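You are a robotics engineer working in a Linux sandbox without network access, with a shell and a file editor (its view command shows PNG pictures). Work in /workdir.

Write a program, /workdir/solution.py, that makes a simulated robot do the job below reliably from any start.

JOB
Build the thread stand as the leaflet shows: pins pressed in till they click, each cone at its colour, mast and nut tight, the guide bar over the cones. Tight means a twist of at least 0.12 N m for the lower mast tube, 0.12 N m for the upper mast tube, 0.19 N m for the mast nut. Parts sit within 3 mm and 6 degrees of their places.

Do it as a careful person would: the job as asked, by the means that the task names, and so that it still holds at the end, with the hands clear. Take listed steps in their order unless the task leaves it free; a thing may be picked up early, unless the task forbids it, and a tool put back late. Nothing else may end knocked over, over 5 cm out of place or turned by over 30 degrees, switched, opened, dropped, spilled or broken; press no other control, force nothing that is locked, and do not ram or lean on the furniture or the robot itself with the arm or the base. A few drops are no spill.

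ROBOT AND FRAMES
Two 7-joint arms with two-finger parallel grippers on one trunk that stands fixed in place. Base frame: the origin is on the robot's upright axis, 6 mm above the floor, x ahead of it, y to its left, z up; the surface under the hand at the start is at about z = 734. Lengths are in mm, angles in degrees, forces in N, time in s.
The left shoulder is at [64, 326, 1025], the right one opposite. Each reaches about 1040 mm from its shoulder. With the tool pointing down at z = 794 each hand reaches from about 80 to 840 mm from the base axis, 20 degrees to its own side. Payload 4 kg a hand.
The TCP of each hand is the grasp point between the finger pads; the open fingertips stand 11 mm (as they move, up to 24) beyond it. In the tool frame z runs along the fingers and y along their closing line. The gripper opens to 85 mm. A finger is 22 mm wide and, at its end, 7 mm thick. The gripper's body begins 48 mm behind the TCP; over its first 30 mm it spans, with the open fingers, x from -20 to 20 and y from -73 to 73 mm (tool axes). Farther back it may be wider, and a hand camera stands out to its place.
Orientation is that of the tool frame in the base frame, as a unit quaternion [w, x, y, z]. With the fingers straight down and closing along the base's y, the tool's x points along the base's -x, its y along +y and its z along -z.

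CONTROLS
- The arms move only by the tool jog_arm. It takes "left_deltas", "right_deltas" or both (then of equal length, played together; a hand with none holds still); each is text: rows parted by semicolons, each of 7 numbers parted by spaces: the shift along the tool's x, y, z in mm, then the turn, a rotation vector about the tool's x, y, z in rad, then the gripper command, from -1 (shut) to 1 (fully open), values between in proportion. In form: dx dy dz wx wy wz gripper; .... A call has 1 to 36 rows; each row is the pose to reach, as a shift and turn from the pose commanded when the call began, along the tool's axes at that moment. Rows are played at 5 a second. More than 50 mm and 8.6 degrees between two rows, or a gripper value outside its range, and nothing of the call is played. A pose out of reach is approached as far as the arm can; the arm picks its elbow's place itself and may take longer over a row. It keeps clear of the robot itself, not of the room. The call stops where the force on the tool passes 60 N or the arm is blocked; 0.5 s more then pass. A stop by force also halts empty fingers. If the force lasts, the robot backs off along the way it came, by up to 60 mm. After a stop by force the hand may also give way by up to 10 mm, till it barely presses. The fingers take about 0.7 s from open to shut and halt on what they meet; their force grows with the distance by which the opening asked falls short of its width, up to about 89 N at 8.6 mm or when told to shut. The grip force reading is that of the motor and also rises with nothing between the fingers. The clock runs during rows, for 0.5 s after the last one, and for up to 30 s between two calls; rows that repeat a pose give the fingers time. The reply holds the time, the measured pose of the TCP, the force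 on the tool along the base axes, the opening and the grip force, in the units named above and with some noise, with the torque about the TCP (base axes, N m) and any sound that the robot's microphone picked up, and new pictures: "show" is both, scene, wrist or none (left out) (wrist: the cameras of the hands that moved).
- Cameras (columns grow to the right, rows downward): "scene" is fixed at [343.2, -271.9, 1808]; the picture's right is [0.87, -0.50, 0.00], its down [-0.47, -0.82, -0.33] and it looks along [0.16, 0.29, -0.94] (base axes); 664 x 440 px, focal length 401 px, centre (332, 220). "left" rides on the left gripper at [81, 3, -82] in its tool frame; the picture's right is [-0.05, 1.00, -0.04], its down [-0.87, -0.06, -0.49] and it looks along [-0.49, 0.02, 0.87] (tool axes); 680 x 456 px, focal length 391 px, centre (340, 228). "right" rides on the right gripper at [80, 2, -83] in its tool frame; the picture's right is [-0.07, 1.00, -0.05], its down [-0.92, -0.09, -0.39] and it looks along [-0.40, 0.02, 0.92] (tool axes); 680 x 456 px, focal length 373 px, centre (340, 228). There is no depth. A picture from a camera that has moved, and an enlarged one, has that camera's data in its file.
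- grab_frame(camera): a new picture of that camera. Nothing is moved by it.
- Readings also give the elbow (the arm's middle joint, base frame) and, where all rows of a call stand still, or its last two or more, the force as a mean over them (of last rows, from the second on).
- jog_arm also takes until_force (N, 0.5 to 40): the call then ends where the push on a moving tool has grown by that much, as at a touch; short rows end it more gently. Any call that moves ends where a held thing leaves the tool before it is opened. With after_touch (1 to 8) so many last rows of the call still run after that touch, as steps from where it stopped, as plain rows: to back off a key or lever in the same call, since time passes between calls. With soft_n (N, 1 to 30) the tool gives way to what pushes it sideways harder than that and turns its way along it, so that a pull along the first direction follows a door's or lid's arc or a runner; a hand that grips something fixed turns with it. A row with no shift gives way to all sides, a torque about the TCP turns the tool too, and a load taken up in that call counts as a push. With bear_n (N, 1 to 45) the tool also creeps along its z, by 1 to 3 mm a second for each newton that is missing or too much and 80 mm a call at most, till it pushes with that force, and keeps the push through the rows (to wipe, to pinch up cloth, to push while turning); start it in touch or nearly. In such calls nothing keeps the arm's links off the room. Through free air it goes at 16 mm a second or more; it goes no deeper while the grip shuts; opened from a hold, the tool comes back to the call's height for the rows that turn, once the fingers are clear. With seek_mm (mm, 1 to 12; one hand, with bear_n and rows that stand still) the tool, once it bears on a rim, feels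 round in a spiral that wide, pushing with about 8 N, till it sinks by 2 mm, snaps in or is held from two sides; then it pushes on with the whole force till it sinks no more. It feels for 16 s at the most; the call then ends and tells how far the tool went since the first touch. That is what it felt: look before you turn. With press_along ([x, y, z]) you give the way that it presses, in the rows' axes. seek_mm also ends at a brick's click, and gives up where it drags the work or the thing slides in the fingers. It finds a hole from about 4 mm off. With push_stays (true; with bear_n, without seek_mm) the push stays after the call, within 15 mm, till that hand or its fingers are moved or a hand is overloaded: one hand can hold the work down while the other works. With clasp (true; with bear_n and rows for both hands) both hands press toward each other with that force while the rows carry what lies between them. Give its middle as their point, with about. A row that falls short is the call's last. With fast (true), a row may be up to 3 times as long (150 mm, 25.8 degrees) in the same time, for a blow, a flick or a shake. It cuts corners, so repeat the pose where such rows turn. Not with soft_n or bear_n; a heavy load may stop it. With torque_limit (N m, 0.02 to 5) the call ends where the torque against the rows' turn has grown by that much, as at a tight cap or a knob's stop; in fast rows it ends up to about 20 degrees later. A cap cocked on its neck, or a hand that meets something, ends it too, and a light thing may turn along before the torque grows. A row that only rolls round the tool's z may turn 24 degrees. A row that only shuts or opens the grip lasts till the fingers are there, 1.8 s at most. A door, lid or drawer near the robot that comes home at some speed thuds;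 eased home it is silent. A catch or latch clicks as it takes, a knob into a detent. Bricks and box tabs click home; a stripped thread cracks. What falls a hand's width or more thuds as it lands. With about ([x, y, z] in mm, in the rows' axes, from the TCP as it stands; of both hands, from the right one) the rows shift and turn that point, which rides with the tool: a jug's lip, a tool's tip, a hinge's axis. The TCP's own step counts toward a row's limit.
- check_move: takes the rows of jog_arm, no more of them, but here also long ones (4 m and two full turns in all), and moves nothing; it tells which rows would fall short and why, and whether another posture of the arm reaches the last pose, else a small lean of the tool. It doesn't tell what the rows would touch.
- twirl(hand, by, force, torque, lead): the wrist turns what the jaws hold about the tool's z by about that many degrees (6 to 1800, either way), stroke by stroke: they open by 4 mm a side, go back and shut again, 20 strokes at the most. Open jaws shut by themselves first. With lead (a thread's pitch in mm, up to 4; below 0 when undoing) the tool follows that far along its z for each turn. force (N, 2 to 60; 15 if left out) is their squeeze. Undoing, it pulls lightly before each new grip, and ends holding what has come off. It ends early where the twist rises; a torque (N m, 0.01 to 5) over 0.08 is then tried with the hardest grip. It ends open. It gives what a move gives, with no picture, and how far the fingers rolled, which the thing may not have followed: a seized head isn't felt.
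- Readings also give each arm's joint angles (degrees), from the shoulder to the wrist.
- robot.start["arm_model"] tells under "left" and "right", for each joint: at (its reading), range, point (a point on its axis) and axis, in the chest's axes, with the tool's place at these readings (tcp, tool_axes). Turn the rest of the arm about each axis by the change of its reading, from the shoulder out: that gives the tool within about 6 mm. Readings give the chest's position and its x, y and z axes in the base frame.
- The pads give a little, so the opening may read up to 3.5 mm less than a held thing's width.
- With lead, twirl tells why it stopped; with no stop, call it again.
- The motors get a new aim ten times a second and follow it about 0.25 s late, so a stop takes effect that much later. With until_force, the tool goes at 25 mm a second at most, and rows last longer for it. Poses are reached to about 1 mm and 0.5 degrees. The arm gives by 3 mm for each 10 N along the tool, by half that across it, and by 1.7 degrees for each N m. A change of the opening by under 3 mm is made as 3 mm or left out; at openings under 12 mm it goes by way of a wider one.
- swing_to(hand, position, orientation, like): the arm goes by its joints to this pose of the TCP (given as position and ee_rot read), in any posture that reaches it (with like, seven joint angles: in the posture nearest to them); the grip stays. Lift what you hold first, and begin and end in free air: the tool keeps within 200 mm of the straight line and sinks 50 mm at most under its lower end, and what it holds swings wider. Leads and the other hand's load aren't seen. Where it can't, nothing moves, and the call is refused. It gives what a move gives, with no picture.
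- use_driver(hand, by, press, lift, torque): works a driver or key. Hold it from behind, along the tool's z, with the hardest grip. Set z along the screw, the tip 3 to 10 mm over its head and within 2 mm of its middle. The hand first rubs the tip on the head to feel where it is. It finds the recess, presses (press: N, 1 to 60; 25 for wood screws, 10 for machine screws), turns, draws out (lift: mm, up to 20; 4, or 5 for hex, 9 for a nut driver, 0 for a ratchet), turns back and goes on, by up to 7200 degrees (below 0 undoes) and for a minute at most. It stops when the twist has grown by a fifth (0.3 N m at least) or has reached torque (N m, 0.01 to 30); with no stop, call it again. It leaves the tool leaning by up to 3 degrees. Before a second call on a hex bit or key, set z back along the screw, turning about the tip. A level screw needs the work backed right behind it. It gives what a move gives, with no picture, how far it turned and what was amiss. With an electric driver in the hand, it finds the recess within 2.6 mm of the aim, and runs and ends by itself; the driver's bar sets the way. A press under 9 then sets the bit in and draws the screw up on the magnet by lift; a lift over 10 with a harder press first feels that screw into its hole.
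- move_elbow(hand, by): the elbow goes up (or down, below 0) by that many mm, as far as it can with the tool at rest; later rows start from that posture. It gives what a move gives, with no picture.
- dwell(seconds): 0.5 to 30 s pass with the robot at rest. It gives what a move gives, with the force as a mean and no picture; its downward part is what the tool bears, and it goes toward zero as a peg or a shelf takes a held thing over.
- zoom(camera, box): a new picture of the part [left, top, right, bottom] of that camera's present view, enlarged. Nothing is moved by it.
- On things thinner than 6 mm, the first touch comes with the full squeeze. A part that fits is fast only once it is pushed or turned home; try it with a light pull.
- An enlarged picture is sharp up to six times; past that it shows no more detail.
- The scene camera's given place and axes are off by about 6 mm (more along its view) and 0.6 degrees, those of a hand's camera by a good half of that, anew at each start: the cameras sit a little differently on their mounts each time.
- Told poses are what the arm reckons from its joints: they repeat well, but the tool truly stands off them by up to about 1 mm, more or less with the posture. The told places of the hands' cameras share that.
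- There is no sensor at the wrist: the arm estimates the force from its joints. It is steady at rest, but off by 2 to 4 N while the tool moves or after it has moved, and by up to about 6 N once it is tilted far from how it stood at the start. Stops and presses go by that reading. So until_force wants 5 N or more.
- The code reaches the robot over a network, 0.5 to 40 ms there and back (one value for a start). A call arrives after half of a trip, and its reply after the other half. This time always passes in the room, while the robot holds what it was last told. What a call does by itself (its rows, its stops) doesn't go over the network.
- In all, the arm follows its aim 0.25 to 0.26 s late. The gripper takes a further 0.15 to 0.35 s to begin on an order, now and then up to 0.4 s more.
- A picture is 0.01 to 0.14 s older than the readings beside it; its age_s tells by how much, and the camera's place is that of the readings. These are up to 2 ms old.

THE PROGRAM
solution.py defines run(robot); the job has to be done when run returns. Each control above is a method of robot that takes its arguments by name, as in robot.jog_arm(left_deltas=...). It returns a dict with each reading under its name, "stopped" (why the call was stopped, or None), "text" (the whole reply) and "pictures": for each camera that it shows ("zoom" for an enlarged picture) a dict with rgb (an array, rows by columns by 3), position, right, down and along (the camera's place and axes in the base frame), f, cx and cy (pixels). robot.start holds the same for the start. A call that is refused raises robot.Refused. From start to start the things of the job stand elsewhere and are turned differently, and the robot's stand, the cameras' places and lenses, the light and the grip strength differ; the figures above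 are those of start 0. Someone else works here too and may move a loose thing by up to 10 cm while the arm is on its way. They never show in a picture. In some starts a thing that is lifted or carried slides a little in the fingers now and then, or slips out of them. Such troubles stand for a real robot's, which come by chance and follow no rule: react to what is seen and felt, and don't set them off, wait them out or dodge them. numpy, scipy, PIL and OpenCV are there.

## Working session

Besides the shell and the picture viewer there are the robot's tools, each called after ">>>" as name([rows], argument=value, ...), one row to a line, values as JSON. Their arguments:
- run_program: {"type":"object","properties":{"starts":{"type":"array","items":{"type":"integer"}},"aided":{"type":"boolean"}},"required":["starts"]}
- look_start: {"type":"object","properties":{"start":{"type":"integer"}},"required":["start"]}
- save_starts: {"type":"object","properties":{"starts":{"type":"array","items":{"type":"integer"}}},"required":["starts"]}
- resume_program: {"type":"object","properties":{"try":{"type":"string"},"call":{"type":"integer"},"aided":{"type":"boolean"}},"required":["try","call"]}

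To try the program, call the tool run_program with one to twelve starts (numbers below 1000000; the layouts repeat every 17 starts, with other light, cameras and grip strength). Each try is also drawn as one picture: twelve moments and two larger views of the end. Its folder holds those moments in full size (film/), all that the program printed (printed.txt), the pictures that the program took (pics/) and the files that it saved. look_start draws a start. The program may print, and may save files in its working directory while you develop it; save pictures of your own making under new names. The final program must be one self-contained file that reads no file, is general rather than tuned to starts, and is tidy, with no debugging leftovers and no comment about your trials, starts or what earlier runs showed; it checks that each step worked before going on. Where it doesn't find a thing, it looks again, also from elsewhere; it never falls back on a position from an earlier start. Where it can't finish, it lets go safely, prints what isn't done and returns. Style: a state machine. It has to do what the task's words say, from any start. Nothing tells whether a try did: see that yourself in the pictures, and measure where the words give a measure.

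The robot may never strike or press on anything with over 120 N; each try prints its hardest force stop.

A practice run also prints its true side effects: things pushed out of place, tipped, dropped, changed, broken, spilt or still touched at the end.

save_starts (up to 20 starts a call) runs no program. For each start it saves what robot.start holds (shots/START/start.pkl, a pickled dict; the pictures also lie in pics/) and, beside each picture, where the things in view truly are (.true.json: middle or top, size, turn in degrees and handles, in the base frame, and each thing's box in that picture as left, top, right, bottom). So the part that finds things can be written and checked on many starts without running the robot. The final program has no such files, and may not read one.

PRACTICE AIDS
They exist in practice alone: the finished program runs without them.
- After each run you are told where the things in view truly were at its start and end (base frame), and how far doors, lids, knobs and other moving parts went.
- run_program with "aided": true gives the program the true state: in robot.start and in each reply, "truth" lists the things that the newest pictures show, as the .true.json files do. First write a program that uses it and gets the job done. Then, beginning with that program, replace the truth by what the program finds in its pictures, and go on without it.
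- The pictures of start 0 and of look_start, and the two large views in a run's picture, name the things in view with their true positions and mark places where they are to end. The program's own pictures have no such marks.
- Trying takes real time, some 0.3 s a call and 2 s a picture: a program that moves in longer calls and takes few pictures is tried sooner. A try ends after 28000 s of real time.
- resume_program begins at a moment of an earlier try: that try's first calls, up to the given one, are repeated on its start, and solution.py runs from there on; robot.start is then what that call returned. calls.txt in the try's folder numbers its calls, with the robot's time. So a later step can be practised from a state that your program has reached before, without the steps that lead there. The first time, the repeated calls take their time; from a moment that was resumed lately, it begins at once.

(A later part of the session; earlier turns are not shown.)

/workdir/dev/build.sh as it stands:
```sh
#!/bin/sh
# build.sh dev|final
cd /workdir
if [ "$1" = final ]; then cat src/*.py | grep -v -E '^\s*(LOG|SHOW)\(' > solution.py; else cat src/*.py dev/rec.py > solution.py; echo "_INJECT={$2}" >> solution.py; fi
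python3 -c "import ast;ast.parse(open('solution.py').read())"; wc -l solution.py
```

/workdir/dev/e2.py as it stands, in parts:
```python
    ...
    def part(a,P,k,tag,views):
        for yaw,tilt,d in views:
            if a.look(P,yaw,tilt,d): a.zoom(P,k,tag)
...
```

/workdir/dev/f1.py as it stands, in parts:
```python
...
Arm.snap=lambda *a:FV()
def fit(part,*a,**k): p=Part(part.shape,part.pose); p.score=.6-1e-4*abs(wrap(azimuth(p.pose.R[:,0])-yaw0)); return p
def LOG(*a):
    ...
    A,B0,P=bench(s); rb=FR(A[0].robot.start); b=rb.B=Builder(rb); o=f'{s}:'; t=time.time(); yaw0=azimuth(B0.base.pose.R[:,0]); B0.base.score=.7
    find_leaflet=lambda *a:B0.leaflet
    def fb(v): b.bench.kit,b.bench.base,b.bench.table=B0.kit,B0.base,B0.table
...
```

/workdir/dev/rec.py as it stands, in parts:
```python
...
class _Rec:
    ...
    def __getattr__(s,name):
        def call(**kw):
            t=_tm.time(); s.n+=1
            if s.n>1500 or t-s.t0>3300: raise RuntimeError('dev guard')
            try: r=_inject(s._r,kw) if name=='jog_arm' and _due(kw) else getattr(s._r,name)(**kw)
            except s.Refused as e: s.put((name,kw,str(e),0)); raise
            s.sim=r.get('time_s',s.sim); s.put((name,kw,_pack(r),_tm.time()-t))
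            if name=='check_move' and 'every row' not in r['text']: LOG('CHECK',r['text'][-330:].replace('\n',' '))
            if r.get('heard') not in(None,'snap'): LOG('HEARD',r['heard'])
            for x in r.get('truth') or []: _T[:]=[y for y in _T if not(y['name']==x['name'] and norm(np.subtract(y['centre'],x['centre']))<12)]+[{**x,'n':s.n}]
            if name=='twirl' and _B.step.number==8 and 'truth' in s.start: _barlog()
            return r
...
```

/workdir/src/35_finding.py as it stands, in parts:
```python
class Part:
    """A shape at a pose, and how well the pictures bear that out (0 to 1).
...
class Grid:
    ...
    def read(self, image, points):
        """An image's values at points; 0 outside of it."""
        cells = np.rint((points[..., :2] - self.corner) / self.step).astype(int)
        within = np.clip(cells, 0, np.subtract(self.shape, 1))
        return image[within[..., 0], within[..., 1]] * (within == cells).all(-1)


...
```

```bash
cd /workdir && sed -n 261,520p src/70_builder.py; cat dev/p1.py dev/ed.py
```

```text
        arm.load, arm.clicked = Part(part.shape, hold), False
        self.bench.loose.remove(part)
        return self.fasten if self.bench.on_seat(part, self.step) else self.carry

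    def carry(self):
        """Brings the part over its seat, or over the spot where it is to be put down."""
        arm, step = self.arm, self.step
        option = self.planner.placing(arm, arm.load, arm.width, self.stage or self.bench.seat(step),
                                      self.bench.obstacles(), arm.pose)
        if not option:
            raise Setback(f"the {step.shape.name} can't be put in place as it is held")
        self.place = option[1]
        LOG('place', option[0], self.place.p, 180-self.place.tilt, arm.posture(self.place.p, self.place.R))
        hover = self.place.shifted(UP * (HOVER if self.stage else HOVER + step.mouth))
        if step.number > 5 and not self.stage:
            hover = hover.shifted(-12 * heading(azimuth(hover.R[:, 0])))
        self.go(arm, hover, self.place)
        return self.put_down if self.stage else self.align

    def put_down(self):
        """Lowers the hand till the part or the fingers touch the table, and lets go."""
        arm = self.arm
        tips = arm.pose.at(corners(hand_boxes(arm.width)))[..., 2].min()
        arm.lower(arm.pose.shifted(UP * (self.bench.table - 2 - tips)))
        LOG('put', arm.pose.p - self.place.p)
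        self.spot, arm.load = arm.pose.p, None
        arm.grip(arm.width + LEEWAY)
        arm.move(arm.pose.shifted(UP * 50), step=15)
        return self.search

    def set_aside(self):
        """Finds a spot of the table for a part that can't be mounted as it is held."""
        arm, planner = self.arm, self.planner
        part, obstacles = Part(arm.load.shape, arm.pose * arm.load.pose), self.bench.obstacles()
        for tilt in [0] * bool(part.shape.slack) + [part.shape.lying_tilt, part.pose.tilt]:
            for stage in itertools.islice(planner.stages(part, tilt), 24):
                if planner.placing(arm, arm.load, arm.width, stage.pose, obstacles, arm.pose):
                    self.stage = stage.pose
                    return self.carry
        raise Setback(f"there is no spot for the {part.shape.name}")

    def align(self):
        """Measures how the part sits in the fingers and where its seat is."""
        def fitted(pose, reaches):
            return fit(Part(step.shape, pose), views, reaches, (2, 0.5, 2), (0.5, 3, 0.5),
                       axes=arm.pose.R, screens=self.bench.mounted())

        arm, step, far = self.arm, self.step, (8, 6, 4, 3, 2, 1, 0.7, 0.7)
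        for _ in range(3):
            part = Part(step.shape, arm.pose * arm.load.pose)
            views, seat = self.look_at_seat(part)
            fits = [fitted(part.pose, far[4:]), fitted(part.pose, far)]
            if likeliest(fits).score < 0.35:
                pivot = arm.pose.at(UP * (fingertip(arm.width) - 12))
                fits += [fitted(part.pose.turned(turn(angle * arm.pose.R[:, 1]), pivot).shifted(-UP * sag), far)
                         for angle, sag in [(0, 8), (0, 16), (0, -8), *((a, 0) for a in range(-99, 100, 11))]]
            held = likeliest(fits)
            LOG('held', held.score, arm.pose.local(held.pose.p)-arm.load.pose.p, angle_between(held.pose.axis, part.pose.axis), 'off', held.pose.p-seat.p, arm.width); SHOW(views, [held, self.bench.base, *self.bench.mounted()])
            if held.score < 0.2:
                raise Setback(f"the {step.shape.name} is not seen in the hand")
            arm.load.pose = arm.pose.inverse() * held.pose
            if held.pose.tilt > 7:
                raise Setback(f"the {step.shape.name} has turned in the fingers")
            R = seat.R @ held.pose.R.T if step.shape is self.bench.kit.bar else swing(held.pose.axis, seat.axis)
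            self.place = arm.pose.turned(R, held.pose.p).shifted(seat.p - held.pose.p)
            if norm(held.skin - part.skin).max() < 3:
                return self.insert
            arm.move(self.place.shifted(UP * (HOVER + step.mouth)))
        raise Setback(f"the {step.shape.name} keeps shifting in the fingers")

    def insert(self):
        """Lowers the part onto its seat, and feels for the way in if it catches."""
        arm, step, place = self.arm, self.step, self.place

        def caught():
            return arm.pose.p[2] - place.p[2] > step.play + np.clip((step.mouth - step.play) * 0.6, 0.5, 3)

        arm.move(place.shifted(UP * (step.mouth + 5)), step=8)
        arm.lower(place.shifted(-6 * UP))
        LOG('height', arm.pose.p - place.p)
        if arm.pose.p[2] < place.p[2] - 4 and not arm.clicked:
            raise Setback(f"the {step.shape.name} has given way in the fingers")
        if caught():
            arm.bear(12, 4)
            LOG('BEAR', arm.pose.p - place.p)
        if caught() and step.mouth > step.play + 2:
            arm.bear(10, 3, seek_mm=2.5)
            LOG('SEEK', arm.pose.p - place.p)
            arm.lower(Pose([*arm.pose.p[:2], place.p[2] - 4], arm.pose.R))
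        if caught():
            raise Setback(f"the {step.shape.name} does not go onto its seat")
        return self.fasten

    def fasten(self):
        """Chooses what makes the part fast; a screwed part has to be held along the tool's axis."""
        kit, step, load = self.bench.kit, self.step, self.arm.load
        self.placed, self.fast = Part(step.shape, self.arm.pose * load.pose), not step.play
        if step.shape is kit.pin:
            return self.press
        if step.shape is kit.bar:
            return self.swivel
        centred = load.pose.tilt > 177.5 and norm(load.pose.at(step.shape.grips[0].high)[:2]) < 1.2
        return self.screw if step.twist and centred else self.release

    def press(self):
        """Presses a pin till it clicks. All force is used only with the fingertips on its collar."""
        arm, seat = self.arm, self.bench.seat(self.step)
        lean, lever = 180 - arm.pose.tilt, norm(arm.load.pose.p)
        firmly = lean < 20 and lever < 50 or self.bench.on_seat(self.grasp.part, self.step)
        for force in (22, 34, 45) if firmly else (22,):
            if not arm.clicked:
                reply = arm.bear(force, 5, INWARD)
                LOG('press', force, round(lean), round(lever), reply.get('heard'), (arm.pose * arm.load.pose).p - seat.p, reply[arm.side+'_wrist_force'])
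        if firmly and not arm.clicked:
            reply = arm.jog([arm.pose.shifted(-UP * depth) for depth in (1, 2, 3, 4, 5, 6, 6, 6)])
            LOG('PUSH', reply.get('heard'), (arm.pose * arm.load.pose).p - seat.p, reply[arm.side+'_wrist_force'], reply['stopped'])
        arm.bear(5, 4, INWARD)
        self.placed.pose, self.fast = seat.shifted(UP * 3 * (not arm.clicked)), firmly or arm.clicked
        return self.release

    def swivel(self):
        """Turns the guide bar about the mast till it is over the cones."""
        arm, bar = self.arm, self.placed.pose
        R = turn(UP * wrap(azimuth(self.bench.base.pose.R[:, 0]) - azimuth(bar.R[:, 0])))
        arm.move(arm.pose.turned(R, bar.p), step=2)
        self.placed.pose = bar.turned(R, bar.p)
        return self.release

    def screw(self):
        """Turns the part home. The nut is first made snug, while the bar can still be set right."""
        arm, step = self.arm, self.step
        arm.load, self.spot = None, arm.pose.p
        gently = step.shape is self.bench.kit.nut and not step.snug
        twist = arm.twirl(0.08 if gently else step.twist + 0.12)
        step.snug, self.fast = twist > 0, twist > step.twist + 0.015
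        if step.snug:
            self.placed.pose = self.bench.seat(step)
        return self.release

    def release(self):
        arm = self.arm
        arm.load, self.spot = None, arm.pose.p
        arm.grip(self.grasp.width + LEEWAY)
        arm.move(self.planner.above(arm.pose, Part(self.step.shape, arm.pose.inverse() * self.placed.pose)),
                 step=20)
        return self.verify

    def verify(self):
        """Looks whether the part is home. One that only rests on its seat is taken anew."""
        bench, step = self.bench, self.step
        views, seat = self.look_at_seat(self.placed)
        part = fit(self.placed, views, (4, 3, 2, 1, 0.7, 0.7), (1, 1, 2), (1, 1, 2),
                   screens=bench.beside(self.placed))
        error = seat.inverse() * part.pose
        LOG('VERIFY', step.shape.name, part.score, error.p, error.tilt, azimuth(error.R[:, 0]), self.fast); SHOW(views, [part])
        if part.score < 0.2 or not bench.on_seat(part, step):
            raise Setback(f"the {step.shape.name} is not on its seat")
        unheard = step.shape is bench.kit.pin and not self.arm.clicked
        step.done = self.fast and error.p[2] < (1.2 if unheard else 2.6)
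        if not step.done:
            bench.loose.append(part)
        return self.check_bar if step.number >= 7 else self.choose

    def check_bar(self):
        """Looks whether the guide bar is over the cones. If not, it is to be set right anew."""
        bench, (step, nut) = self.bench, self.bench.kit.steps[-2:]
        near, far = self.arm.snap(), self.other(self.arm).snap(bench.seat(step).at(step.shape.middle), 130)
        far.blank(self.arm.pose, hand_boxes(self.arm.width))
        seat = bench.seat(step)
        bar = likeliest(fit(Part(step.shape, seat.turned(turn(UP * angle), seat.p)), [near, far],
                            (5, 3, 2, 1, 1), (1, 1, 1), (2, 2, 3)) for angle in range(-60, 21, 5))
        askew = azimuth(seat.R.T @ bar.pose.R[:, 0])
        LOG('BAR', bar.score, askew, bar.pose.tilt, seat.local(bar.pose.p)); SHOW([near, far], [bar])
        if step.done and bar.score > LIKELY and abs(askew) > (3 if nut.done else 1.3) + 0.5 * self.swivels:
            bench.loose += [bar, self.placed] if nut.done else [bar]
            step.done = nut.done = False
            self.swivels += 1
        return self.choose

    def recover(self):
        """Goes on from whatever a setback has left."""
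        arm, bench = self.arm, self.bench
        if not bench.base:
            return self.survey if self.surveys < MOST_SURVEYS else self.finish
        if arm.load:
            arm.grip(0)
            if arm.width < 4:
                arm.load, self.spot = None, arm.pose.p
        if not arm.load and arm.opening == 0:
            arm.grip(arm.width + LEEWAY)
        if not bench.base.score:
            return self.find_base
        if arm.load:
            self.fumbles += 1
            return self.carry if self.fumbles < 3 else self.set_aside if self.fumbles < 7 else self.finish
        return self.choose if self.spot is None else self.search

    def look_round(self, spot):
        """Pictures of a spot of the table from several sides."""
        target, views = np.r_[spot[:2], self.bench.table + 20], []
        for arm in sorted(self.arms, key=lambda arm: (bool(arm.load), norm(target - arm.shoulder))):
            if len(views) < 4:
                spins = np.array([-130, -45, 45, 130]) * (1 if arm.sign * arm.joints[6] > 0 else -1)
                views += self.look_from(arm, [(target, azimuth(target - arm.shoulder) + spin, 27, 310)
                                              for spin in spins])
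        return views

    def find_base(self):
        self.bench.find_base(self.look_round(self.bench.base.middle))
        return self.recover

    def search(self):
        """Looks again round the spot where a part was lost or put down."""
        bench, spot = self.bench, self.spot[:2]
        views = self.look_round(spot)
        near = [part for part in bench.loose if norm(part.middle[:2] - spot) < 110]
        bench.check_parts(views, near)
        bench.find_parts(views, around=spot)
        LOG('search', spot, len(views), [(p.shape.name, p.middle.round().tolist(), round(float(p.score),2), round(p.pose.tilt)) for p in bench.loose if norm(p.middle[:2]-spot)<230]); SHOW(views, bench.loose)
        return self.survey if self.surveys < 3 and any(map(bench.missing, bench.kit.shapes)) else self.choose

    def let_go(self):
        """Puts down what is still held: on bare table if it can be, else on what is under it."""
        with contextlib.suppress(Setback):
            self.set_aside()()
        for _ in range(2):
            self.arm.lower(self.arm.pose.shifted(-100 * UP))
        self.put_down()

    def finish(self):
        """Takes the hands clear, and tells what is not done."""
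        with contextlib.suppress(Setback, self.robot.Refused):
            if self.arm.load:
                self.let_go()
        for arm in (self.arm, self.other(self.arm)):
            with contextlib.suppress(Setback, self.robot.Refused):
                self.post_watcher(arm)
        kit = self.bench.kit
        undone = [step.shape.name for step in kit.steps if not step.done] if kit else ["the whole job"]
        print(f"Not done: {', '.join(undone)}." if undone else "The thread stand is built.")


def run(robot):
    Builder(robot).run()
exec(open('/workdir/dev/data.py').read())
def bench(s):
    L=pickle.load(open(SETS[s],'rb')); rb=Fake(); rb.start=unpack(L[0][2]); A=[Arm(rb,k) for k in('left','right')]
    d=pickle.load(open(f'/workdir/dev/bench{s}.pkl','rb')); B=Bench(); B.kit=K=Kit(d['base'][2],COLOURS); B.base=Part(K.base,Pose(*d['base'][:2])); B.table=B.base.pose.p[2]-17.3*K.size
    B.loose=[Part([x for x in K.shapes if x.name==n][0],Pose(p,R)) for n,p,R in d['loose']]; B.bare=ndimage.binary_closing(d['bare'],iterations=3); B.leaflet=d['leaflet']
    for q in B.loose:
        if q.pose.tilt<3 and q.shape is not K.bar: q.pose=Pose(q.middle-q.shape.middle)
    return A,B,Planner(B,A)
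if __name__=='__main__' and 'p1' in sys.argv[0]:
  sel=[int(a) for a in sys.argv[2:]] or [s for s in sorted(SETS) if s not in(2,18)]
  for s in sel[int(sys.argv[1])::2]:
    A,B,P=bench(s); o=f'{s}:'; t=time.time()
    if s in(27,28): B.base.pose=B.base.pose.shifted([-50,20,0])
    while any(not x.done for x in B.kit.steps):
        st=min((x for x in B.kit.steps if not x.done),key=lambda x:(x.number,-norm((B.base.pose*x.seat).p-A[x.number==5].shoulder)))
        goal=B.base.pose*st.seat; parts=[q for q in B.loose if q.shape is st.shape]
        g=P.transfer(P.all_grasps(parts),goal); direct=bool(g)
        if not g:
            try: g,goal=P.way_round(parts[0],goal)
            except Setback: o+=f' {st.shape.name} FAIL'; st.done=True; B.loose.remove(parts[0]); continue
        ld=Part(st.shape,g.pose.inverse()*g.part.pose); ob=B.obstacles(g.part); c,pl=P.placing(g.arm,ld,g.width,goal,ob,g.pose)
        bx=hand_boxes(g.width+LEEWAY)
        o+=f' {st.shape.name.replace("cone h","h").replace("mast n","n")[:2]}{g.arm.side[0].upper()}{g.cost:.1f}'+(f'({180-g.pose.tilt:.0f},{180-pl.tilt:.0f};{gaps(g.pose.local(ob),bx).min():.0f},{gaps(pl.local(ob),bx).min():.0f})' if g.cost>1 else '')+('' if direct else f'>STAGE{goal.p.round()}@{goal.tilt:.0f}')
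        if direct: st.done=True; B.loose.remove(g.part)
        else: g.part.pose=goal
    print(o,'%.0fs'%(time.time()-t),flush=True)
import glob
def sub(a,b):
    fs=[f for f in glob.glob('/workdir/src/*.py') if a in open(f).read()]
    assert len(fs)==1 and open(fs[0]).read().count(a)==1,(a,fs)
    s=open(fs[0]).read(); open(fs[0],'w').write(s.replace(a,b))
def fn(name,new,cls=None):
    """replace a def (up to the next def/class/blank-dedent)"""
    import ast
    hits=[]
    for f in glob.glob('/workdir/src/*.py'):
        t=ast.parse(open(f).read())
        for n in t.body:
            for m in ([n] if cls is None else [])+(n.body if isinstance(n,ast.ClassDef) and cls in(None,n.name) else []):
                if isinstance(m,(ast.FunctionDef,ast.ClassDef)) and m.name==name: hits.append((f,min([m.lineno]+[d.lineno for d in m.decorator_list]),m.end_lineno))
    assert len(hits)==1,(name,hits)
    f,a,b=hits[0]; L=open(f).read().split('\n'); new=new.strip('\n')
    L[a-1:b+(not new)]=new.split('\n') if new else []; open(f,'w').write('\n'.join(L))
```

```bash
cd /workdir && python3 - <<'E'
s=open('dev/f1.py').read()
s=s.replace("p=Part(part.shape,part.pose); p.score=","p=Part(part.shape,part.pose); p.support=.6; p.score=")
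s=s.replace("    find_leaflet=lambda","    for q in B0.loose: q.score=.6\n    find_leaflet=lambda")
open('dev/f1.py','w').write(s)
E
(timeout 500 python3 dev/f1.py 0 19 24 28 18 > /tmp/f0.txt 2>&1 &) ; timeout 500 python3 dev/f1.py 1 19 24 28 35 > /tmp/f1.txt 2>&1; sleep 20; cat /tmp/f0.txt /tmp/f1.txt
```

```text
The thread stand is built.
19: piR2.1 piL2.5 piL1.8 piL1.7 loR0.4 hoR0.9 hoR1.4 hoR2.6 hoL1.5 blR0.5 grR4.9>ST grR0.2 yeR0.1 reR0.1 upR0.1 guL1.2>ST guR1.2 nuR0.2 nuR0.2 sim 530s real 33s
The thread stand is built.
28: ('drag', (65, array([-61.08,  22.23,   0.  ])), array([653.2 ,  75.62, 748.89])) piL1.6 piL0.9 piL0.7 piL0.7 loR2.2 loL0.8 hoL0.7 hoL1.3 hoL0.2 hoL1.1 blR1.4 grR0.7 yeR1.0 reR0.2 upR2.0 upL1.4 guL1.0 nuR2.7 nuL1.5 nuL1.2 sim 504s real 22s
The thread stand is built.
24: piL1.1 piL0.7 piL0.7 piL0.7 loR2.3 loL0.9 hoL0.2 hoL0.1 hoL0.2 hoL0.1 reL2.3 yeR1.7 grR0.6 blR0.2 upR2.0 upL1.5 guL1.3 nuL2.7 nuL1.3 nuL1.3 sim 480s real 22s
The thread stand is built.
35: piR2.1 piL1.6 piL0.8 piL0.8 loR0.4 hoR1.2 hoR2.4 hoL0.6 hoL0.1 reR0.5 yeR0.1 grR0.1 blR0.1 upR0.1 guL1.2 nuR0.6 nuR0.1 sim 463s real 22s
```

```bash
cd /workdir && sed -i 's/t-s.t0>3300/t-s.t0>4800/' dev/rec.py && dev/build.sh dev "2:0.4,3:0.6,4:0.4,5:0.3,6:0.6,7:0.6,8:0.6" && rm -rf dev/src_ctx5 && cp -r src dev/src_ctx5
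```

```text
1914 solution.py
```

>>> run_program(starts=[130,121,124,140], aided=true)

```text
start 130: the program ran to its end; ended at 3452 s after 592 calls; force stops 0; side effects: none; picture: runs/022_start130/film.png
truly, at the start (base frame, mm): thread stand base middle [714.0, 53.0, 745.0], turned -10.0 degrees; cone holder middle [580.0, 492.0, 756.0], turned 65.0 degrees; red thread cone middle [611.0, -244.0, 781.0], turned -53.0 degrees; cone holder middle [547.0, 372.0, 756.0], turned -146.0 degrees; yellow thread cone middle [806.0, -228.0, 781.0], turned -88.0 degrees; cone holder middle [725.0, 274.0, 752.0], turned -74.0 degrees; green thread cone middle [755.0, -403.0, 773.0], turned -122.0 degrees; cone holder middle [499.0, 292.0, 756.0], turned 121.0 degrees; blue thread cone middle [660.0, -293.0, 781.0], turned 92.0 degrees; thread guide bar middle [661.0, 406.0, 747.0], turned 75.0 degrees; spool pin middle [595.0, 450.0, 779.0], turned 147.0 degrees; spool pin middle [591.0, 413.0, 779.0], turned -6.0 degrees; spool pin middle [587.0, 377.0, 779.0], turned -107.0 degrees; spool pin middle [584.0, 340.0, 779.0], turned -171.0 degrees; lower mast tube middle [688.0, -145.0, 792.0], turned -158.0 degrees; upper mast tube middle [781.0, -118.0, 799.0], turned 129.0 degrees
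truly, at the end (base frame, mm): thread stand base middle [652.0, 54.0, 745.0], turned 1.0 degrees; cone holder middle [580.0, 492.0, 756.0], turned 65.0 degrees; red thread cone middle [611.0, -244.0, 781.0], turned -53.0 degrees; cone holder middle [547.0, 372.0, 756.0], turned -145.0 degrees; yellow thread cone middle [806.0, -228.0, 781.0], turned -88.0 degrees; cone holder middle [725.0, 274.0, 752.0], turned -74.0 degrees; green thread cone middle [755.0, -403.0, 773.0], turned -122.0 degrees; cone holder middle [498.0, 292.0, 756.0], turned 121.0 degrees; blue thread cone middle [660.0, -293.0, 781.0], turned 92.0 degrees; thread guide bar middle [661.0, 406.0, 747.0], turned 75.0 degrees; spool pin middle [683.0, 38.0, 775.0], turned -163.0 degrees; spool pin middle [744.0, 38.0, 775.0], turned 54.0 degrees; spool pin middle [561.0, 36.0, 775.0], turned 149.0 degrees; spool pin middle [622.0, 37.0, 775.0], turned -175.0 degrees; lower mast tube middle [652.0, 87.0, 800.0], turned 83.0 degrees; upper mast tube middle [781.0, -118.0, 799.0], turned 129.0 degrees
[90] Setback: the base is not where it was
[125] Setback: the left arm INJECTED DROP of the pin
[199] Setback: the left arm INJECTED DROP of the pin
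[286] Setback: the right arm stopped in row 3 (right hand): the held thing left the tool; the commanded pose is now 
[456] Setback: the right arm INJECTED DROP of the lower mast tube
[589] Not done: lower mast tube, cone holder, cone holder, cone holder, cone holder, red cone, yellow cone, green co

start 121: the program crashed; ended at 618 s after 411 calls; force stops 0; side effects: none; picture: runs/022_start121/film.png
truly, at the start (base frame, mm): thread stand base middle [634.0, -195.0, 752.0], turned 69.0 degrees; cone holder middle [623.0, 221.0, 763.0], turned -108.0 degrees; red thread cone middle [450.0, -564.0, 790.0], turned 93.0 degrees; cone holder middle [625.0, 139.0, 763.0], turned 70.0 degrees; yellow thread cone middle [469.0, -484.0, 790.0], turned -5.0 degrees; cone holder middle [639.0, 63.0, 763.0], turned 103.0 degrees; green thread cone middle [608.0, -714.0, 760.0], turned 164.0 degrees; cone holder middle [626.0, 2.0, 763.0], turned -77.0 degrees; blue thread cone middle [678.0, -495.0, 790.0], turned 57.0 degrees; thread guide bar middle [782.0, 113.0, 755.0], turned -101.0 degrees; spool pin middle [691.0, 179.0, 788.0], turned 3.0 degrees; spool pin middle [693.0, 140.0, 788.0], turned 166.0 degrees; spool pin middle [696.0, 101.0, 788.0], turned 7.0 degrees; spool pin middle [691.0, 35.0, 786.0], turned -147.0 degrees; lower mast tube middle [631.0, -432.0, 801.0], turned -13.0 degrees; upper mast tube middle [572.0, -406.0, 809.0], turned 145.0 degrees
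truly, at the end (base frame, mm): thread stand base middle [634.0, -195.0, 752.0], turned 69.0 degrees; cone holder middle [623.0, 221.0, 763.0], turned -108.0 degrees; red thread cone middle [450.0, -564.0, 790.0], turned 93.0 degrees; cone holder middle [625.0, 139.0, 763.0], turned 70.0 degrees; yellow thread cone middle [469.0, -484.0, 790.0], turned -5.0 degrees; cone holder middle [639.0, 63.0, 763.0], turned 103.0 degrees; green thread cone middle [608.0, -714.0, 760.0], turned 164.0 degrees; cone holder middle [626.0, 2.0, 763.0], turned -77.0 degrees; blue thread cone middle [678.0, -495.0, 790.0], turned 57.0 degrees; thread guide bar middle [782.0, 113.0, 755.0], turned -101.0 degrees; spool pin middle [537.0, -80.0, 744.0], turned 153.0 degrees; spool pin middle [662.0, -171.0, 784.0], turned 105.0 degrees; spool pin middle [639.0, -231.0, 784.0], turned -74.0 degrees; spool pin middle [616.0, -291.0, 786.0], turned -28.0 degrees; lower mast tube middle [631.0, -432.0, 801.0], turned -13.0 degrees; upper mast tube middle [572.0, -406.0, 809.0], turned 145.0 degrees
[86] Setback: the right arm INJECTED DROP of the pin
[159] Setback: the left arm INJECTED DROP of the pin
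[226] Setback: the pin has no room for the fingers beside it
[409] Setback: the pin is not where it was
Traceback (most recent call last):
  File "solution.py", line 1913, in run
    _B=Builder(_R); _B.run()
                    ~~~~~~^^
  File "solution.py", line 1363, in run
    state = state()
  File "solution.py", line 1814, in search
    bench.find_parts(views, around=spot)
    ~~~~~~~~~~~~~~~~^^^^^^^^^^^^^^^^^^^^
  File "solution.py", line 1009, in find_parts
    changed = anywhere or self.changed(search)
                          ~~~~~~~~~~~~^^^^^^^^
  File "solution.py", line 969, in changed
    news = ((now > 0.7) * (now - self.first_roughness)).clip(0).mean(0)
                           ~~~~^~~~~~~~~~~~~~~~~~~~~~
ValueError: operands could not be broadcast together with shapes (3,) (3,340,800)

start 124: the program ran to its end; ended at 1030 s after 643 calls; force stops 0; side effects: none; picture: runs/022_start124/film.png
truly, at the start (base frame, mm): thread stand base middle [498.0, 18.0, 745.0], turned -10.0 degrees; cone holder middle [400.0, 408.0, 756.0], turned -59.0 degrees; red thread cone middle [566.0, -402.0, 783.0], turned -78.0 degrees; cone holder middle [441.0, 331.0, 756.0], turned -103.0 degrees; yellow thread cone middle [481.0, -332.0, 783.0], turned 127.0 degrees; cone holder middle [422.0, 280.0, 756.0], turned 59.0 degrees; green thread cone middle [668.0, -520.0, 763.0], turned -64.0 degrees; cone holder middle [419.0, 195.0, 756.0], turned 131.0 degrees; blue thread cone middle [454.0, -525.0, 774.0], turned 16.0 degrees; thread guide bar middle [585.0, 257.0, 747.0], turned 101.0 degrees; spool pin middle [499.0, 368.0, 781.0], turned -5.0 degrees; spool pin middle [495.0, 329.0, 781.0], turned 155.0 degrees; spool pin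 middle [491.0, 290.0, 781.0], turned 99.0 degrees; spool pin middle [488.0, 252.0, 781.0], turned -95.0 degrees; lower mast tube middle [498.0, -273.0, 794.0], turned 41.0 degrees; upper mast tube middle [603.0, -290.0, 802.0], turned 18.0 degrees
truly, at the end (base frame, mm): thread stand base middle [497.0, 18.0, 745.0], turned -9.0 degrees; cone holder middle [400.0, 408.0, 756.0], turned -59.0 degrees; red thread cone middle [566.0, -402.0, 783.0], turned -78.0 degrees; cone holder middle [590.0, -15.0, 768.0], turned -166.0 degrees; yellow thread cone middle [481.0, -332.0, 783.0], turned 127.0 degrees; cone holder middle [522.0, -121.0, 744.0], turned 89.0 degrees; green thread cone middle [668.0, -520.0, 763.0], turned -64.0 degrees; cone holder middle [419.0, 195.0, 756.0], turned 131.0 degrees; blue thread cone middle [454.0, -525.0, 774.0], turned 16.0 degrees; thread guide bar middle [584.0, 258.0, 747.0], turned 101.0 degrees; spool pin middle [590.0, -15.0, 777.0], turned -36.0 degrees; spool pin middle [526.0, -5.0, 777.0], turned 116.0 degrees; spool pin middle [463.0, 6.0, 777.0], turned 71.0 degrees; spool pin middle [399.0, 17.0, 777.0], turned 12.0 degrees; lower mast tube middle [503.0, 53.0, 803.0], turned -100.0 degrees; upper mast tube middle [603.0, -290.0, 802.0], turned 18.0 degrees
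[82] Setback: the pin is not where it was
[175] Setback: the left arm INJECTED DROP of the pin
[281] Setback: the right arm stopped in row 5 (right hand): the held thing left the tool; the commanded pose is now 
[305] Setback: the pin is not seen in the hand
[310] Setback: the pin is not seen in the hand
[404] Setback: the pin has turned in the fingers
[405] Setback: the pin can't be put in place as it is held
[448] Setback: the right arm INJECTED DROP of the lower mast tube
[489] Setback: the left arm INJECTED DROP of the cone holder
[525] Setback: the left arm INJECTED DROP of the cone holder
[565] Setback: no hand can take the cone holder to its place
[577] Setback: no hand can take the cone holder to its place
[639] Not done: cone holder, cone holder, cone holder, red cone, yellow cone, green cone, blue cone, upper mast tube

start 140: the program ran to its end; ended at 369 s after 289 calls; force stops 0; side effects: stand lower was dropped, not set down; picture: runs/022_start140/film.png
truly, at the start (base frame, mm): thread stand base middle [513.0, -94.0, 753.0], turned 158.0 degrees; cone holder middle [454.0, 382.0, 763.0], turned -98.0 degrees; red thread cone middle [565.0, -333.0, 790.0], turned -71.0 degrees; cone holder middle [425.0, 297.0, 763.0], turned -20.0 degrees; yellow thread cone middle [353.0, -301.0, 781.0], turned 33.0 degrees; cone holder middle [446.0, 247.0, 763.0], turned -51.0 degrees; green thread cone middle [564.0, -442.0, 790.0], turned -5.0 degrees; cone holder middle [438.0, 134.0, 763.0], turned 94.0 degrees; blue thread cone middle [470.0, -524.0, 781.0], turned -19.0 degrees; thread guide bar middle [600.0, 274.0, 755.0], turned 114.0 degrees; spool pin middle [514.0, 331.0, 787.0], turned -43.0 degrees; spool pin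 middle [520.0, 294.0, 787.0], turned 39.0 degrees; spool pin middle [499.0, 271.0, 785.0], turned 81.0 degrees; spool pin middle [506.0, 203.0, 785.0], turned 38.0 degrees; lower mast tube middle [543.0, -245.0, 800.0], turned 13.0 degrees; upper mast tube middle [606.0, -276.0, 808.0], turned 146.0 degrees
truly, at the end (base frame, mm): thread stand base middle [513.0, -94.0, 753.0], turned 158.0 degrees; cone holder middle [454.0, 382.0, 763.0], turned -98.0 degrees; red thread cone middle [565.0, -333.0, 790.0], turned -71.0 degrees; cone holder middle [425.0, 297.0, 763.0], turned -20.0 degrees; yellow thread cone middle [353.0, -301.0, 781.0], turned 33.0 degrees; cone holder middle [446.0, 247.0, 763.0], turned -51.0 degrees; green thread cone middle [564.0, -442.0, 790.0], turned -5.0 degrees; cone holder middle [438.0, 134.0, 763.0], turned 94.0 degrees; blue thread cone middle [470.0, -524.0, 781.0], turned -19.0 degrees; thread guide bar middle [600.0, 274.0, 755.0], turned 114.0 degrees; spool pin middle [433.0, -44.0, 783.0], turned -85.0 degrees; spool pin middle [491.0, -67.0, 785.0], turned -2.0 degrees; spool pin middle [549.0, -90.0, 784.0], turned 35.0 degrees; spool pin middle [606.0, -113.0, 783.0], turned -14.0 degrees; lower mast tube middle [448.0, -91.0, 765.0], turned 57.0 degrees; upper mast tube middle [606.0, -276.0, 808.0], turned 146.0 degrees
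[104] Setback: the left arm INJECTED DROP of the pin
[183] Setback: the right arm INJECTED DROP of the lower mast tube
[197] Setback: no hand can take the lower mast tube to its place
[213] Setback: no hand can take the lower mast tube to its place
[287] Not done: lower mast tube, cone holder, cone holder, cone holder, cone holder, red cone, yellow cone, green co
```

```bash
cd /workdir && cat dev/lg.sh && cat dev/data.py && dev/lg.sh 022_start130 0 600 230 | grep -v -E "support|\] base |\] place|\] width" | head -120
```

```text
#!/bin/sh
# lg.sh RUN from to [width]: log lines by call number
awk -v a=$2 -v b=$3 '{ if (match($0,/\[[0-9]+ [0-9]+\//)) { n=substr($0,RSTART+1,RLENGTH)+0; if (n>=a && n<=b) print } }' /workdir/runs/$1/log.txt | sed -E 's/([0-9]\.[0-9]{2})[0-9]+/\1/g; s/\.0([],])/\1/g; s/  +/ /g; s/\[([0-9]+) [0-9]+\/[0-9]+s\]/#\1/' | cut -c1-${4:-200}
import glob,pickle,sys,time,os
for f in sorted(glob.glob('/workdir/src/*.py')): exec(compile(open(f).read(),f,'exec'))
np.set_printoptions(precision=2,suppress=True,linewidth=220)
cv2.setNumThreads(1)
def unpack(r):
    if isinstance(r,str): return r
    r=dict(r); r['pictures']={k:{**p,'rgb':cv2.imdecode(p['png'],1)} for k,p in r['pictures'].items()}; return r
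class Fake: pass
SETS={int(f.split('start')[1].split('/')[0]):f for f in sorted(glob.glob('/workdir/runs/01[5-7]*/calls.pkl'))}
SETS.pop(33)
def load(s,cal=True):
    f=SETS.get(s,s); L=pickle.load(open(f,'rb')); rb=Fake(); rb.start=unpack(L[0][2]); A=[Arm(rb,k) for k in('left','right')]; V=[]; T=[]
    for n,kw,r,t in L:
        if isinstance(r,str): continue
        for x in r.get('truth') or []:
            if not any(y['name']==x['name'] and norm(np.subtract(y['centre'],x['centre']))<15 for y in T): T.append(x)
        if 'left_position' in r:
            for a in A: a.read(r)
        if n=='grab_frame': a=A[kw['camera']=='right']; V.append(View(a,unpack(r)['pictures'][a.side]))
    pts=None; c=f.replace('calls.pkl','cal.pkl')
    if cal:
        if not os.path.exists(c): pts=calibrate(A,V); pickle.dump(([a.lens_error for a in A],pts),open(c,'wb'))
        e,pts=pickle.load(open(c,'rb'))
        for a,x in zip(A,e): a.lens_error=x
        for v in V: v.place_camera()
    return A,V,T,pts
def overlay(v,parts,crop=None,sc=1,reach=1):
    im=v.rgb[...,::-1].copy(); o=np.zeros(2)
    if crop is not None:
        c,h=crop; h=h*v.f/v.camera.local(c)[2]; o=v.project(c)-h; sc=sc/(2*h)
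        im=cv2.warpAffine(im,np.array([[sc,0,-o[0]*sc],[0,sc,-o[1]*sc]]),(int(round(2*h*sc)),)*2,flags=cv2.INTER_CUBIC)
    for p in parts:
        if not v.sees(p): continue
        m=Misfit(v,p,reach)
        for q,(e,a,l) in zip((v.project(m.points)-o)*sc,m.table):
            if l>0: cv2.circle(im,tuple(np.round(q*16).astype(int)),14,(0,255,0) if a*np.exp(-e*e)>.3 else (0,0,255),-1,cv2.LINE_AA,4)
    return im
def mosaic(ims,cols,f='/workdir/v/a.png'):
    ims=list(ims); ims+=[ims[0]*0]*(-len(ims)%cols); cv2.imwrite(f,np.vstack([np.hstack(ims[i:i+cols]) for i in range(0,len(ims),cols)]))
def truthparts(s,V,T):
    p,R,z=pickle.load(open(SETS[s].replace('calls','base'),'rb')); out=[Part(Base(z),Pose(p,R))]
    K=[(Lathe(c,CONE,c,z),c+' th') for c in COLOURS]+[(Lathe('hold',HOLDER,'black',z),'holder'),(Lathe('up',UPPER,'brass',z),'upper'),(Lathe('low',LOWER,'steel',z),'lower'),(Lathe('pin',PIN,'steel',z),'spool pin'),(Lathe('nut',NUT,'black',z),'nut')]
    for sh,key in K: out+=[Part(sh,Pose(x['centre']-sh.middle)) for x in T if key in x['name'] and 'board' not in x['name'] and x['tilt']==0]
    return out

def LOG(*a): print(*a)
def SHOW(*a): pass
def calls(run):
    f=open(glob.glob(f'/workdir/runs/{run}')[0]+'/calls.pks','rb'); L=[]
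    while True:
        try: L.append(pickle.load(f))
        except Exception: return L
def views_of(L,A,a,b):
    V=[]
    for i,(n,kw,r,t) in enumerate(L[:b+1]):
        if isinstance(r,str): continue
        if 'left_position' in r and i>=a-40:
            for x in A: x.read(r)
        if n in('grab_frame','zoom') and i>=a and kw['camera']!='scene': x=A[kw['camera']=='right']; V.append(View(x,list(unpack(r)['pictures'].values())[0])); V[-1].n=i
    return V
def state(run,n):
    class U(pickle.Unpickler):
        def persistent_load(s,k): return globals().get(k)
    return U(open(sorted(glob.glob(f'/workdir/runs/{run}/state{n:04d}*'))[0],'rb')).load()
>begin >survey #77 size 0.96 table 732.56 [714.6 53.2 749.7] 0.14 22 [('red cone', [611, -244, 782], 0.53, 0), ('yellow cone', [806, -228, 782], 0.49, 0), ('green cone', [756, -403, 774], 0.55, 0), ('blue cone', [661, -294, 782], 
>choose >fetch_base #87 drag (80, array([-78.8, -13.9, 0. ])) [667.1 44.2 749.7]
#90 !! Setback: the base is not where it was
>recover >find_base >recover >choose >fetch_base #113 drag (45, array([-44.3, 7.8, 0. ])) [645.5 52.9 749.6]
>choose #116 PLAN pin left 1.44 [581.4 336.5 812.3] lean 18.00 urg 0 None
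>approach #121 seen 0.61 0.32 0.51 [-0.4 -0. -0. ]
>take #123 width 7.10 7.28 [-18.1 -0.1 66.5]
>carry #123 place 0.49 [741.2 38.9 808.8] 17.82 (651.08, 46.81, 6.21)
#125 !! Setback: the left arm INJECTED DROP of the pin
>recover >search #139 stands pin [([914, 20, 769], 0, 0.2), ([773, -112, 780], 1, 0.17), ([734, 251, 790], 2, 0.17)]
#139 lies pin [([742, 63, 756], 93, 0.29), ([774, 44, 748], 90, 0.24), ([914, 20, 769], 0, 0.2)]
#139 search [729.2 62.6] 4 [('upper mast tube', [782, -118, 800], 0.57, 0), ('lower mast tube', [689, -145, 792], 0.57, 0), ('cone holder', [725, 274, 752], 0.6, 20), ('pin', [742, 63, 756], 0.29, 93)] TRUTH [('spool pin', [584, 3
>choose #139 PLAN pin left 4.25 [748.5 52.5 779.5] lean 19.46 urg 1 [583.8 142.4 740.5]
>approach #142 seen 0.56 0.52 0.29 [-0.1 -0.2 0. ]
>take #143 down True [-0.2 0.1 -1.3]
#144 width 7.10 7.28 [-52. 1.6 5.7]
>carry #144 place 0.23 [607.1 184.4 761.5] 17.37 (560.68, 48.10, 100.29)
>put_down #147 put [ 1. -0.7 -0.2]
>search #161 stands pin [([561, 34, 786], 1, 0.14), ([578, 333, 778], 1, 0.14), ([683, 36, 786], 0, 0.13)]
#161 lies pin [([601, 175, 739], 93, 0.27), ([599, 175, 737], 99, 0.23), ([523, 73, 751], 90, 0.18)]
#161 search [608.1 183.7] 4 [('cone holder', [548, 372, 756], 0.66, 0), ('cone holder', [499, 292, 756], 0.63, 0), ('guide bar', [671, 403, 747], 0.77, 5), ('pin', [588, 377, 780], 0.47, 0), ('cone holder', [725, 274, 752], 0.6, 2
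>choose #161 PLAN pin left 1.43 [591.3 417.9 812.4] lean 18.00 urg 0 None
>approach #164 seen 0.60 0.31 0.48 [-0.2 0.4 0. ]
>take #166 width 7.10 7.28 [-16.9 -0.2 66.8]
>carry #166 place 0.48 [740.2 40. 808.6] 17.90 (649.50, 46.47, -8.46)
>align #170 base 0.00 [651.9 52.7 749.6] anchor base 0.83 [ 0.8 1. -0.7]
#170 held 0.63 [ 0.2 -0.1 0.3] 0.05 off [ 1.4 0.3 27.9] 7.10
>insert #172 height [ 0.4 -0.7 7.9]
>fasten >press #173 press 22 18 69 None [ 0.3 -0.1 4.7] [0.2, 1.9, 18.9]
>release >verify #179 base 0.83 [651.9 52.6 749.6] anchor base 0.84 [ 0.8 1.1 -0.8]
#179 VERIFY pin 0.51 [-0.2 0. 4.5] 0.64 -0.07 False
>choose #179 PLAN pin left 0.55 [740.1 39.4 784.8] lean 17.52 urg 2 None
>approach #182 seen 0.56 0.28 0.51 [-0.3 0.3 -0. ]
>take #184 width 7.10 7.28 [-7.8 0.6 40. ]
>fasten >press #185 press 22 18 41 None [-1. -0.4 4.2] [-3.6, 1.4, 21.4]
#186 press 34 18 41 snap [ 0. -0.6 -2.2] [-5.2, 1, 32.8]
>release >verify #192 base 0.83 [651.7 52.7 749.6] anchor base 0.84 [ 1. 1.1 -0.8]
#192 VERIFY pin 0.59 [-0.3 -0. 0.2] 0.65 -0.01 True
>choose #192 PLAN pin left 0.99 [585.6 376.3 811.4] lean 9.00 urg 0 None
>approach #195 seen 0.59 0.37 0.47 [-0.3 0.2 0. ]
>take #197 width 7.10 7.28 [-8. 0.3 67.7]
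>carry #197 place 0.23 [680.4 37.9 808. ] 8.89 (644.26, 55.37, 7.81)
#199 !! Setback: the left arm INJECTED DROP of the pin
>recover >search #213 stands pin [([685, -134, 788], 1, 0.15), ([652, 88, 770], 0, 0.14), ([622, 35, 786], 1, 0.13)]
#213 lies pin [([667, -74, 740], 93, 0.32), ([600, 174, 738], 96, 0.24), ([585, -129, 745], 76, 0.23)]
#213 search [678.8 37. ] 4 [('upper mast tube', [782, -118, 800], 0.57, 0), ('lower mast tube', [689, -145, 792], 0.57, 0), ('mast nut', [646, -160, 749], 0.78, 0), ('pin', [601, 175, 739], 0.27, 93), ('pin', [667, -74, 740], 0.32
>choose #213 PLAN pin left 1.06 [594.8 452.6 811.7] lean 9.00 urg 0 None
>approach #216 seen 0.56 0.36 0.45 [-0.2 0.1 0. ]
>take #218 width 7.10 7.28 [-8.3 -0. 68.1]
>carry #218 place 0.28 [680.6 38.2 808.4] 9.11 (643.11, 54.94, -4.27)
>align #222 base 0.89 [652. 53. 749.6] anchor base 0.85 [ 0.9 0.9 -0.9]
#222 held 0.59 [-0.1 -0.6 0.4] 0.36 off [-1. 1.3 27. ] 7.10
>insert #224 height [0.5 0.2 8.1]
>fasten >press #225 press 22 10 69 None [ 0.7 -0.1 3.7] [-0.3, 1.4, 19.6]
>release >verify #231 base 0.89 [651.7 52.8 749.6] anchor base 0.85 [ 1.1 1.1 -1. ]
#231 VERIFY pin 0.55 [0. 0.5 3.7] 0.18 -0.03 False
>choose #231 PLAN pin left 2.04 [682.9 37.3 781.8] lean 0.18 urg 2 None
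>approach #234 seen 0.56 0.39 0.55 [ 0.1 -0.3 -0. ]
>take #236 width 7.10 7.28 [-0.6 0.3 38.6]
>fasten >press #237 press 22 0 39 None [-0. -0.4 3.7] [-3, 1.2, 20.7]
#238 press 34 0 39 snap [ 0.2 -0.5 -2.3] [-3.1, 1.1, 34.5]
>release >verify #244 base 0.87 [652. 52.5 749.6] anchor base 0.85 [ 0.8 1.4 -0.9]
#244 VERIFY pin 0.62 [-0.1 0.4 -0.2] 0.26 -0.01 True
>choose #244 PLAN pin left 3.81 [615.3 201.2 760.6] lean 43.12 urg 0 None
>approach #247 seen 0.58 0.51 0.27 [ 1.2 -0.5 -0. ]
>take #248 down True [-0. 0.2 -2.1]
#249 width 7.10 7.28 [36.9 0.4 58.3]
>carry #249 place 1.28 [608.6 19. 805.7] 49.76 (633.92, 74.22, -53.48)
>align #255 base 0.81 [652.5 52.5 749.6] anchor base 0.84 [-0.1 1.1 -1.1]
#255 held 0.48 [-0.4 0.3 0. ] 0.62 off [-0.4 1.4 27. ] 7.10
>insert #257 height [0.4 0.5 6.2]
>fasten >press #258 press 22 49 69 None [2.8 2.4 3.8] [0.6, 1.7, 20.5]
>release >verify #264 base 0.80 [652. 52.1 749.6] anchor base 0.85 [ 0.3 1.6 -1.2]
#264 VERIFY pin 0.55 [0.3 0.6 4.4] 2.71 -0.15 False
>choose #264 PLAN pin left 0.30 [623.3 36.5 782.4] lean 2.71 urg 2 None
>approach #267 seen 0.62 0.43 0.55 [0.2 0.6 0. ]
>take #269 width 7.10 7.28 [-0.8 0.2 39.1]
>fasten >press #270 press 22 3 39 snap [ 0.3 0.8 -1.1] [-1.9, 0.9, 16.5]
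>release >verify #276 base 0.87 [652.5 52.6 749.6] anchor base 0.86 [-0.1 1.3 -1.4]
#276 VERIFY pin 0.61 [-0. 0.3 0.1] 1.98 0.12 True
>choose #276 PLAN pin right 1.90 [654.1 -71.1 761.3] lean 7.03 urg 0 [519.8 -34.4 740.5]
>approach #282 seen 0.44 0.39 0.32 [ 0.8 0.1 -0. ]
>take #283 down True [-0.3 -0.1 -1.5]
#284 width 6.70 7.28 [-24.6 -0.2 15.2]
>carry #284 place 0.07 [532.4 -53.2 758.4] 8.39 (577.83, 54.49, -97.98)
#286 !! Setback: the right arm stopped in row 3 (right hand): the held thing left the tool; the commanded pose is now the measured one
>recover >search #300 stands pin [([615, -222, 778], 0, 0.18), ([627, -247, 770], 1, 0.17), ([562, 34, 787], 0, 0.15)]
#300 lies pin [([671, -61, 740], 92, 0.3), ([671, -61, 740], 92, 0.3), ([671, -61, 740], 93, 0.28)]
#300 search [655.1 -70.7] 4 [('red cone', [611, -244, 782], 0.53, 0), ('yellow cone', [806, -228, 782], 0.49, 0), ('blue cone', [661, -294, 782], 0.54, 0), ('upper mast tube', [782, -118, 800], 0.57, 0), ('lower mast tube', [689, 
>choose #300 PLAN pin right 0.46 [657.8 -56.6 761. ] lean 7.52 urg 0 [519.8 -34.4 740.5]
>approach #304 seen 0.42 0.37 0.30 [ 0.8 -0. -0. ]
>take #305 down True [ 0. 0.7 -1.9]
#306 width 7.10 7.28 [-24.7 0.7 14.6]
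>carry #306 place 0.06 [531. -54.2 758.1] 7.51 (534.91, 40.94, -103.02)
>put_down #309 put [0.6 0.3 2. ]
>search #323 stands pin [([605, -215, 788], 1, 0.2), ([680, -142, 778], 0, 0.16), ([594, -230, 789], 1, 0.12)]
#323 lies pin [([538, -65, 739], 94, 0.29), ([538, -65, 739], 94, 0.29), ([605, -215, 788], 1, 0.2)]
#323 search [531.6 -54. ] 4 [('red cone', [611, -244, 782], 0.53, 0), ('lower mast tube', [689, -145, 792], 0.51, 0), ('mast nut', [646, -160, 748], 0.74, 0), ('pin', [538, -65, 739], 0.29, 94)] TRUTH [('spool pin', [538, -65, 753
>choose #323 PLAN pin right 0.52 [532.9 -55.6 760.3] lean 4.09 urg 0 [ 572.2 -177.6 740.5]
>approach #327 seen 0.48 0.45 0.29 [ 0.8 -1.1 -0. ]
>take #328 down True [-0.1 0.6 -2.5]
#329 width 7.10 7.28 [-24.1 0.2 17.6]
>carry #329 place 0.13 [ 560. -155.9 756.8] 3.27 (536.12, 43.82, 95.70)
>put_down #333 put [0.4 1.1 1.2]
>search #347 stands pin [([670, -280, 770], 1, 0.25), ([619, -228, 779], 1, 0.17), ([649, -305, 770], 1, 0.11)]
#347 lies pin [([670, -280, 770], 1, 0.25), ([553, -147, 736], 98, 0.22), ([592, -142, 736], 89, 0.19)]
#347 search [ 560.3 -154.8] 4 [('blue cone', [661, -294, 782], 0.54, 0), ('upper mast tube', [782, -118, 800], 0.57, 0), ('lower mast tube', [689, -145, 792], 0.51, 0), ('red cone', [611, -244, 782], 0.57, 0), ('mast nut', [646, -
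>survey #418 stands red cone [([611, -244, 782], 1, 0.55), ([920, 609, 775], 1, 0.15), ([916, 594, 783], 1, 0.14)]
#418 stands yellow cone [([806, -227, 782], 2, 0.44), ([816, -668, 783], 2, 0.29), ([808, -646, 793], 0, 0.29)]
#418 stands green cone [([756, -403, 774], 1, 0.55)]
#418 stands blue cone [([661, -294, 782], 0, 0.53)]
#418 stands upper mast tube [([782, -118, 800], 0, 0.55), ([796, -235, 789], 1, 0.22), ([690, -849, 809], 1, 0.14)]
#418 stands lower mast tube [([689, -145, 792], 0, 0.59), ([252, -805, 784], 1, 0.13), ([256, -790, 793], 1, 0.1)]
#418 stands cone holder [([547, 372, 756], 0, 0.63), ([499, 292, 756], 0, 0.63), ([725, 274, 752], 19, 0.59)]
#418 stands guide bar [([670, 403, 747], 5, 0.76), ([660, 28, 747], 2, 0.19), ([654, 404, 748], 1, 0.18)]
#418 stands pin [([926, 580, 779], 1, 0.16), ([265, -794, 770], 1, 0.15), ([271, -772, 779], 1, 0.14)]
#418 stands mast nut [([646, -160, 749], 2, 0.79), ([716, 273, 739], 0, 0.26), ([919, 742, 749], 0, 0.21)]
#418 lies pin [([554, -146, 739], 93, 0.31), ([555, -146, 739], 86, 0.23), ([926, 580, 779], 1, 0.16)]
#418 size 0.96 table 733.16 [652.5 52.8 749.7] 0.00 22 [('red cone', [611, -244, 782], 0.55, 0), ('yellow cone', [806, -227, 782], 0.44, 0), ('green cone', [756, -403, 774], 0.55, 0), ('blue cone', [661, -294, 782], 0.53, 0), ('up
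>choose #418 PLAN pin right 4.88 [ 534.3 -111.4 759.8] lean 43.35 urg 0 None
```

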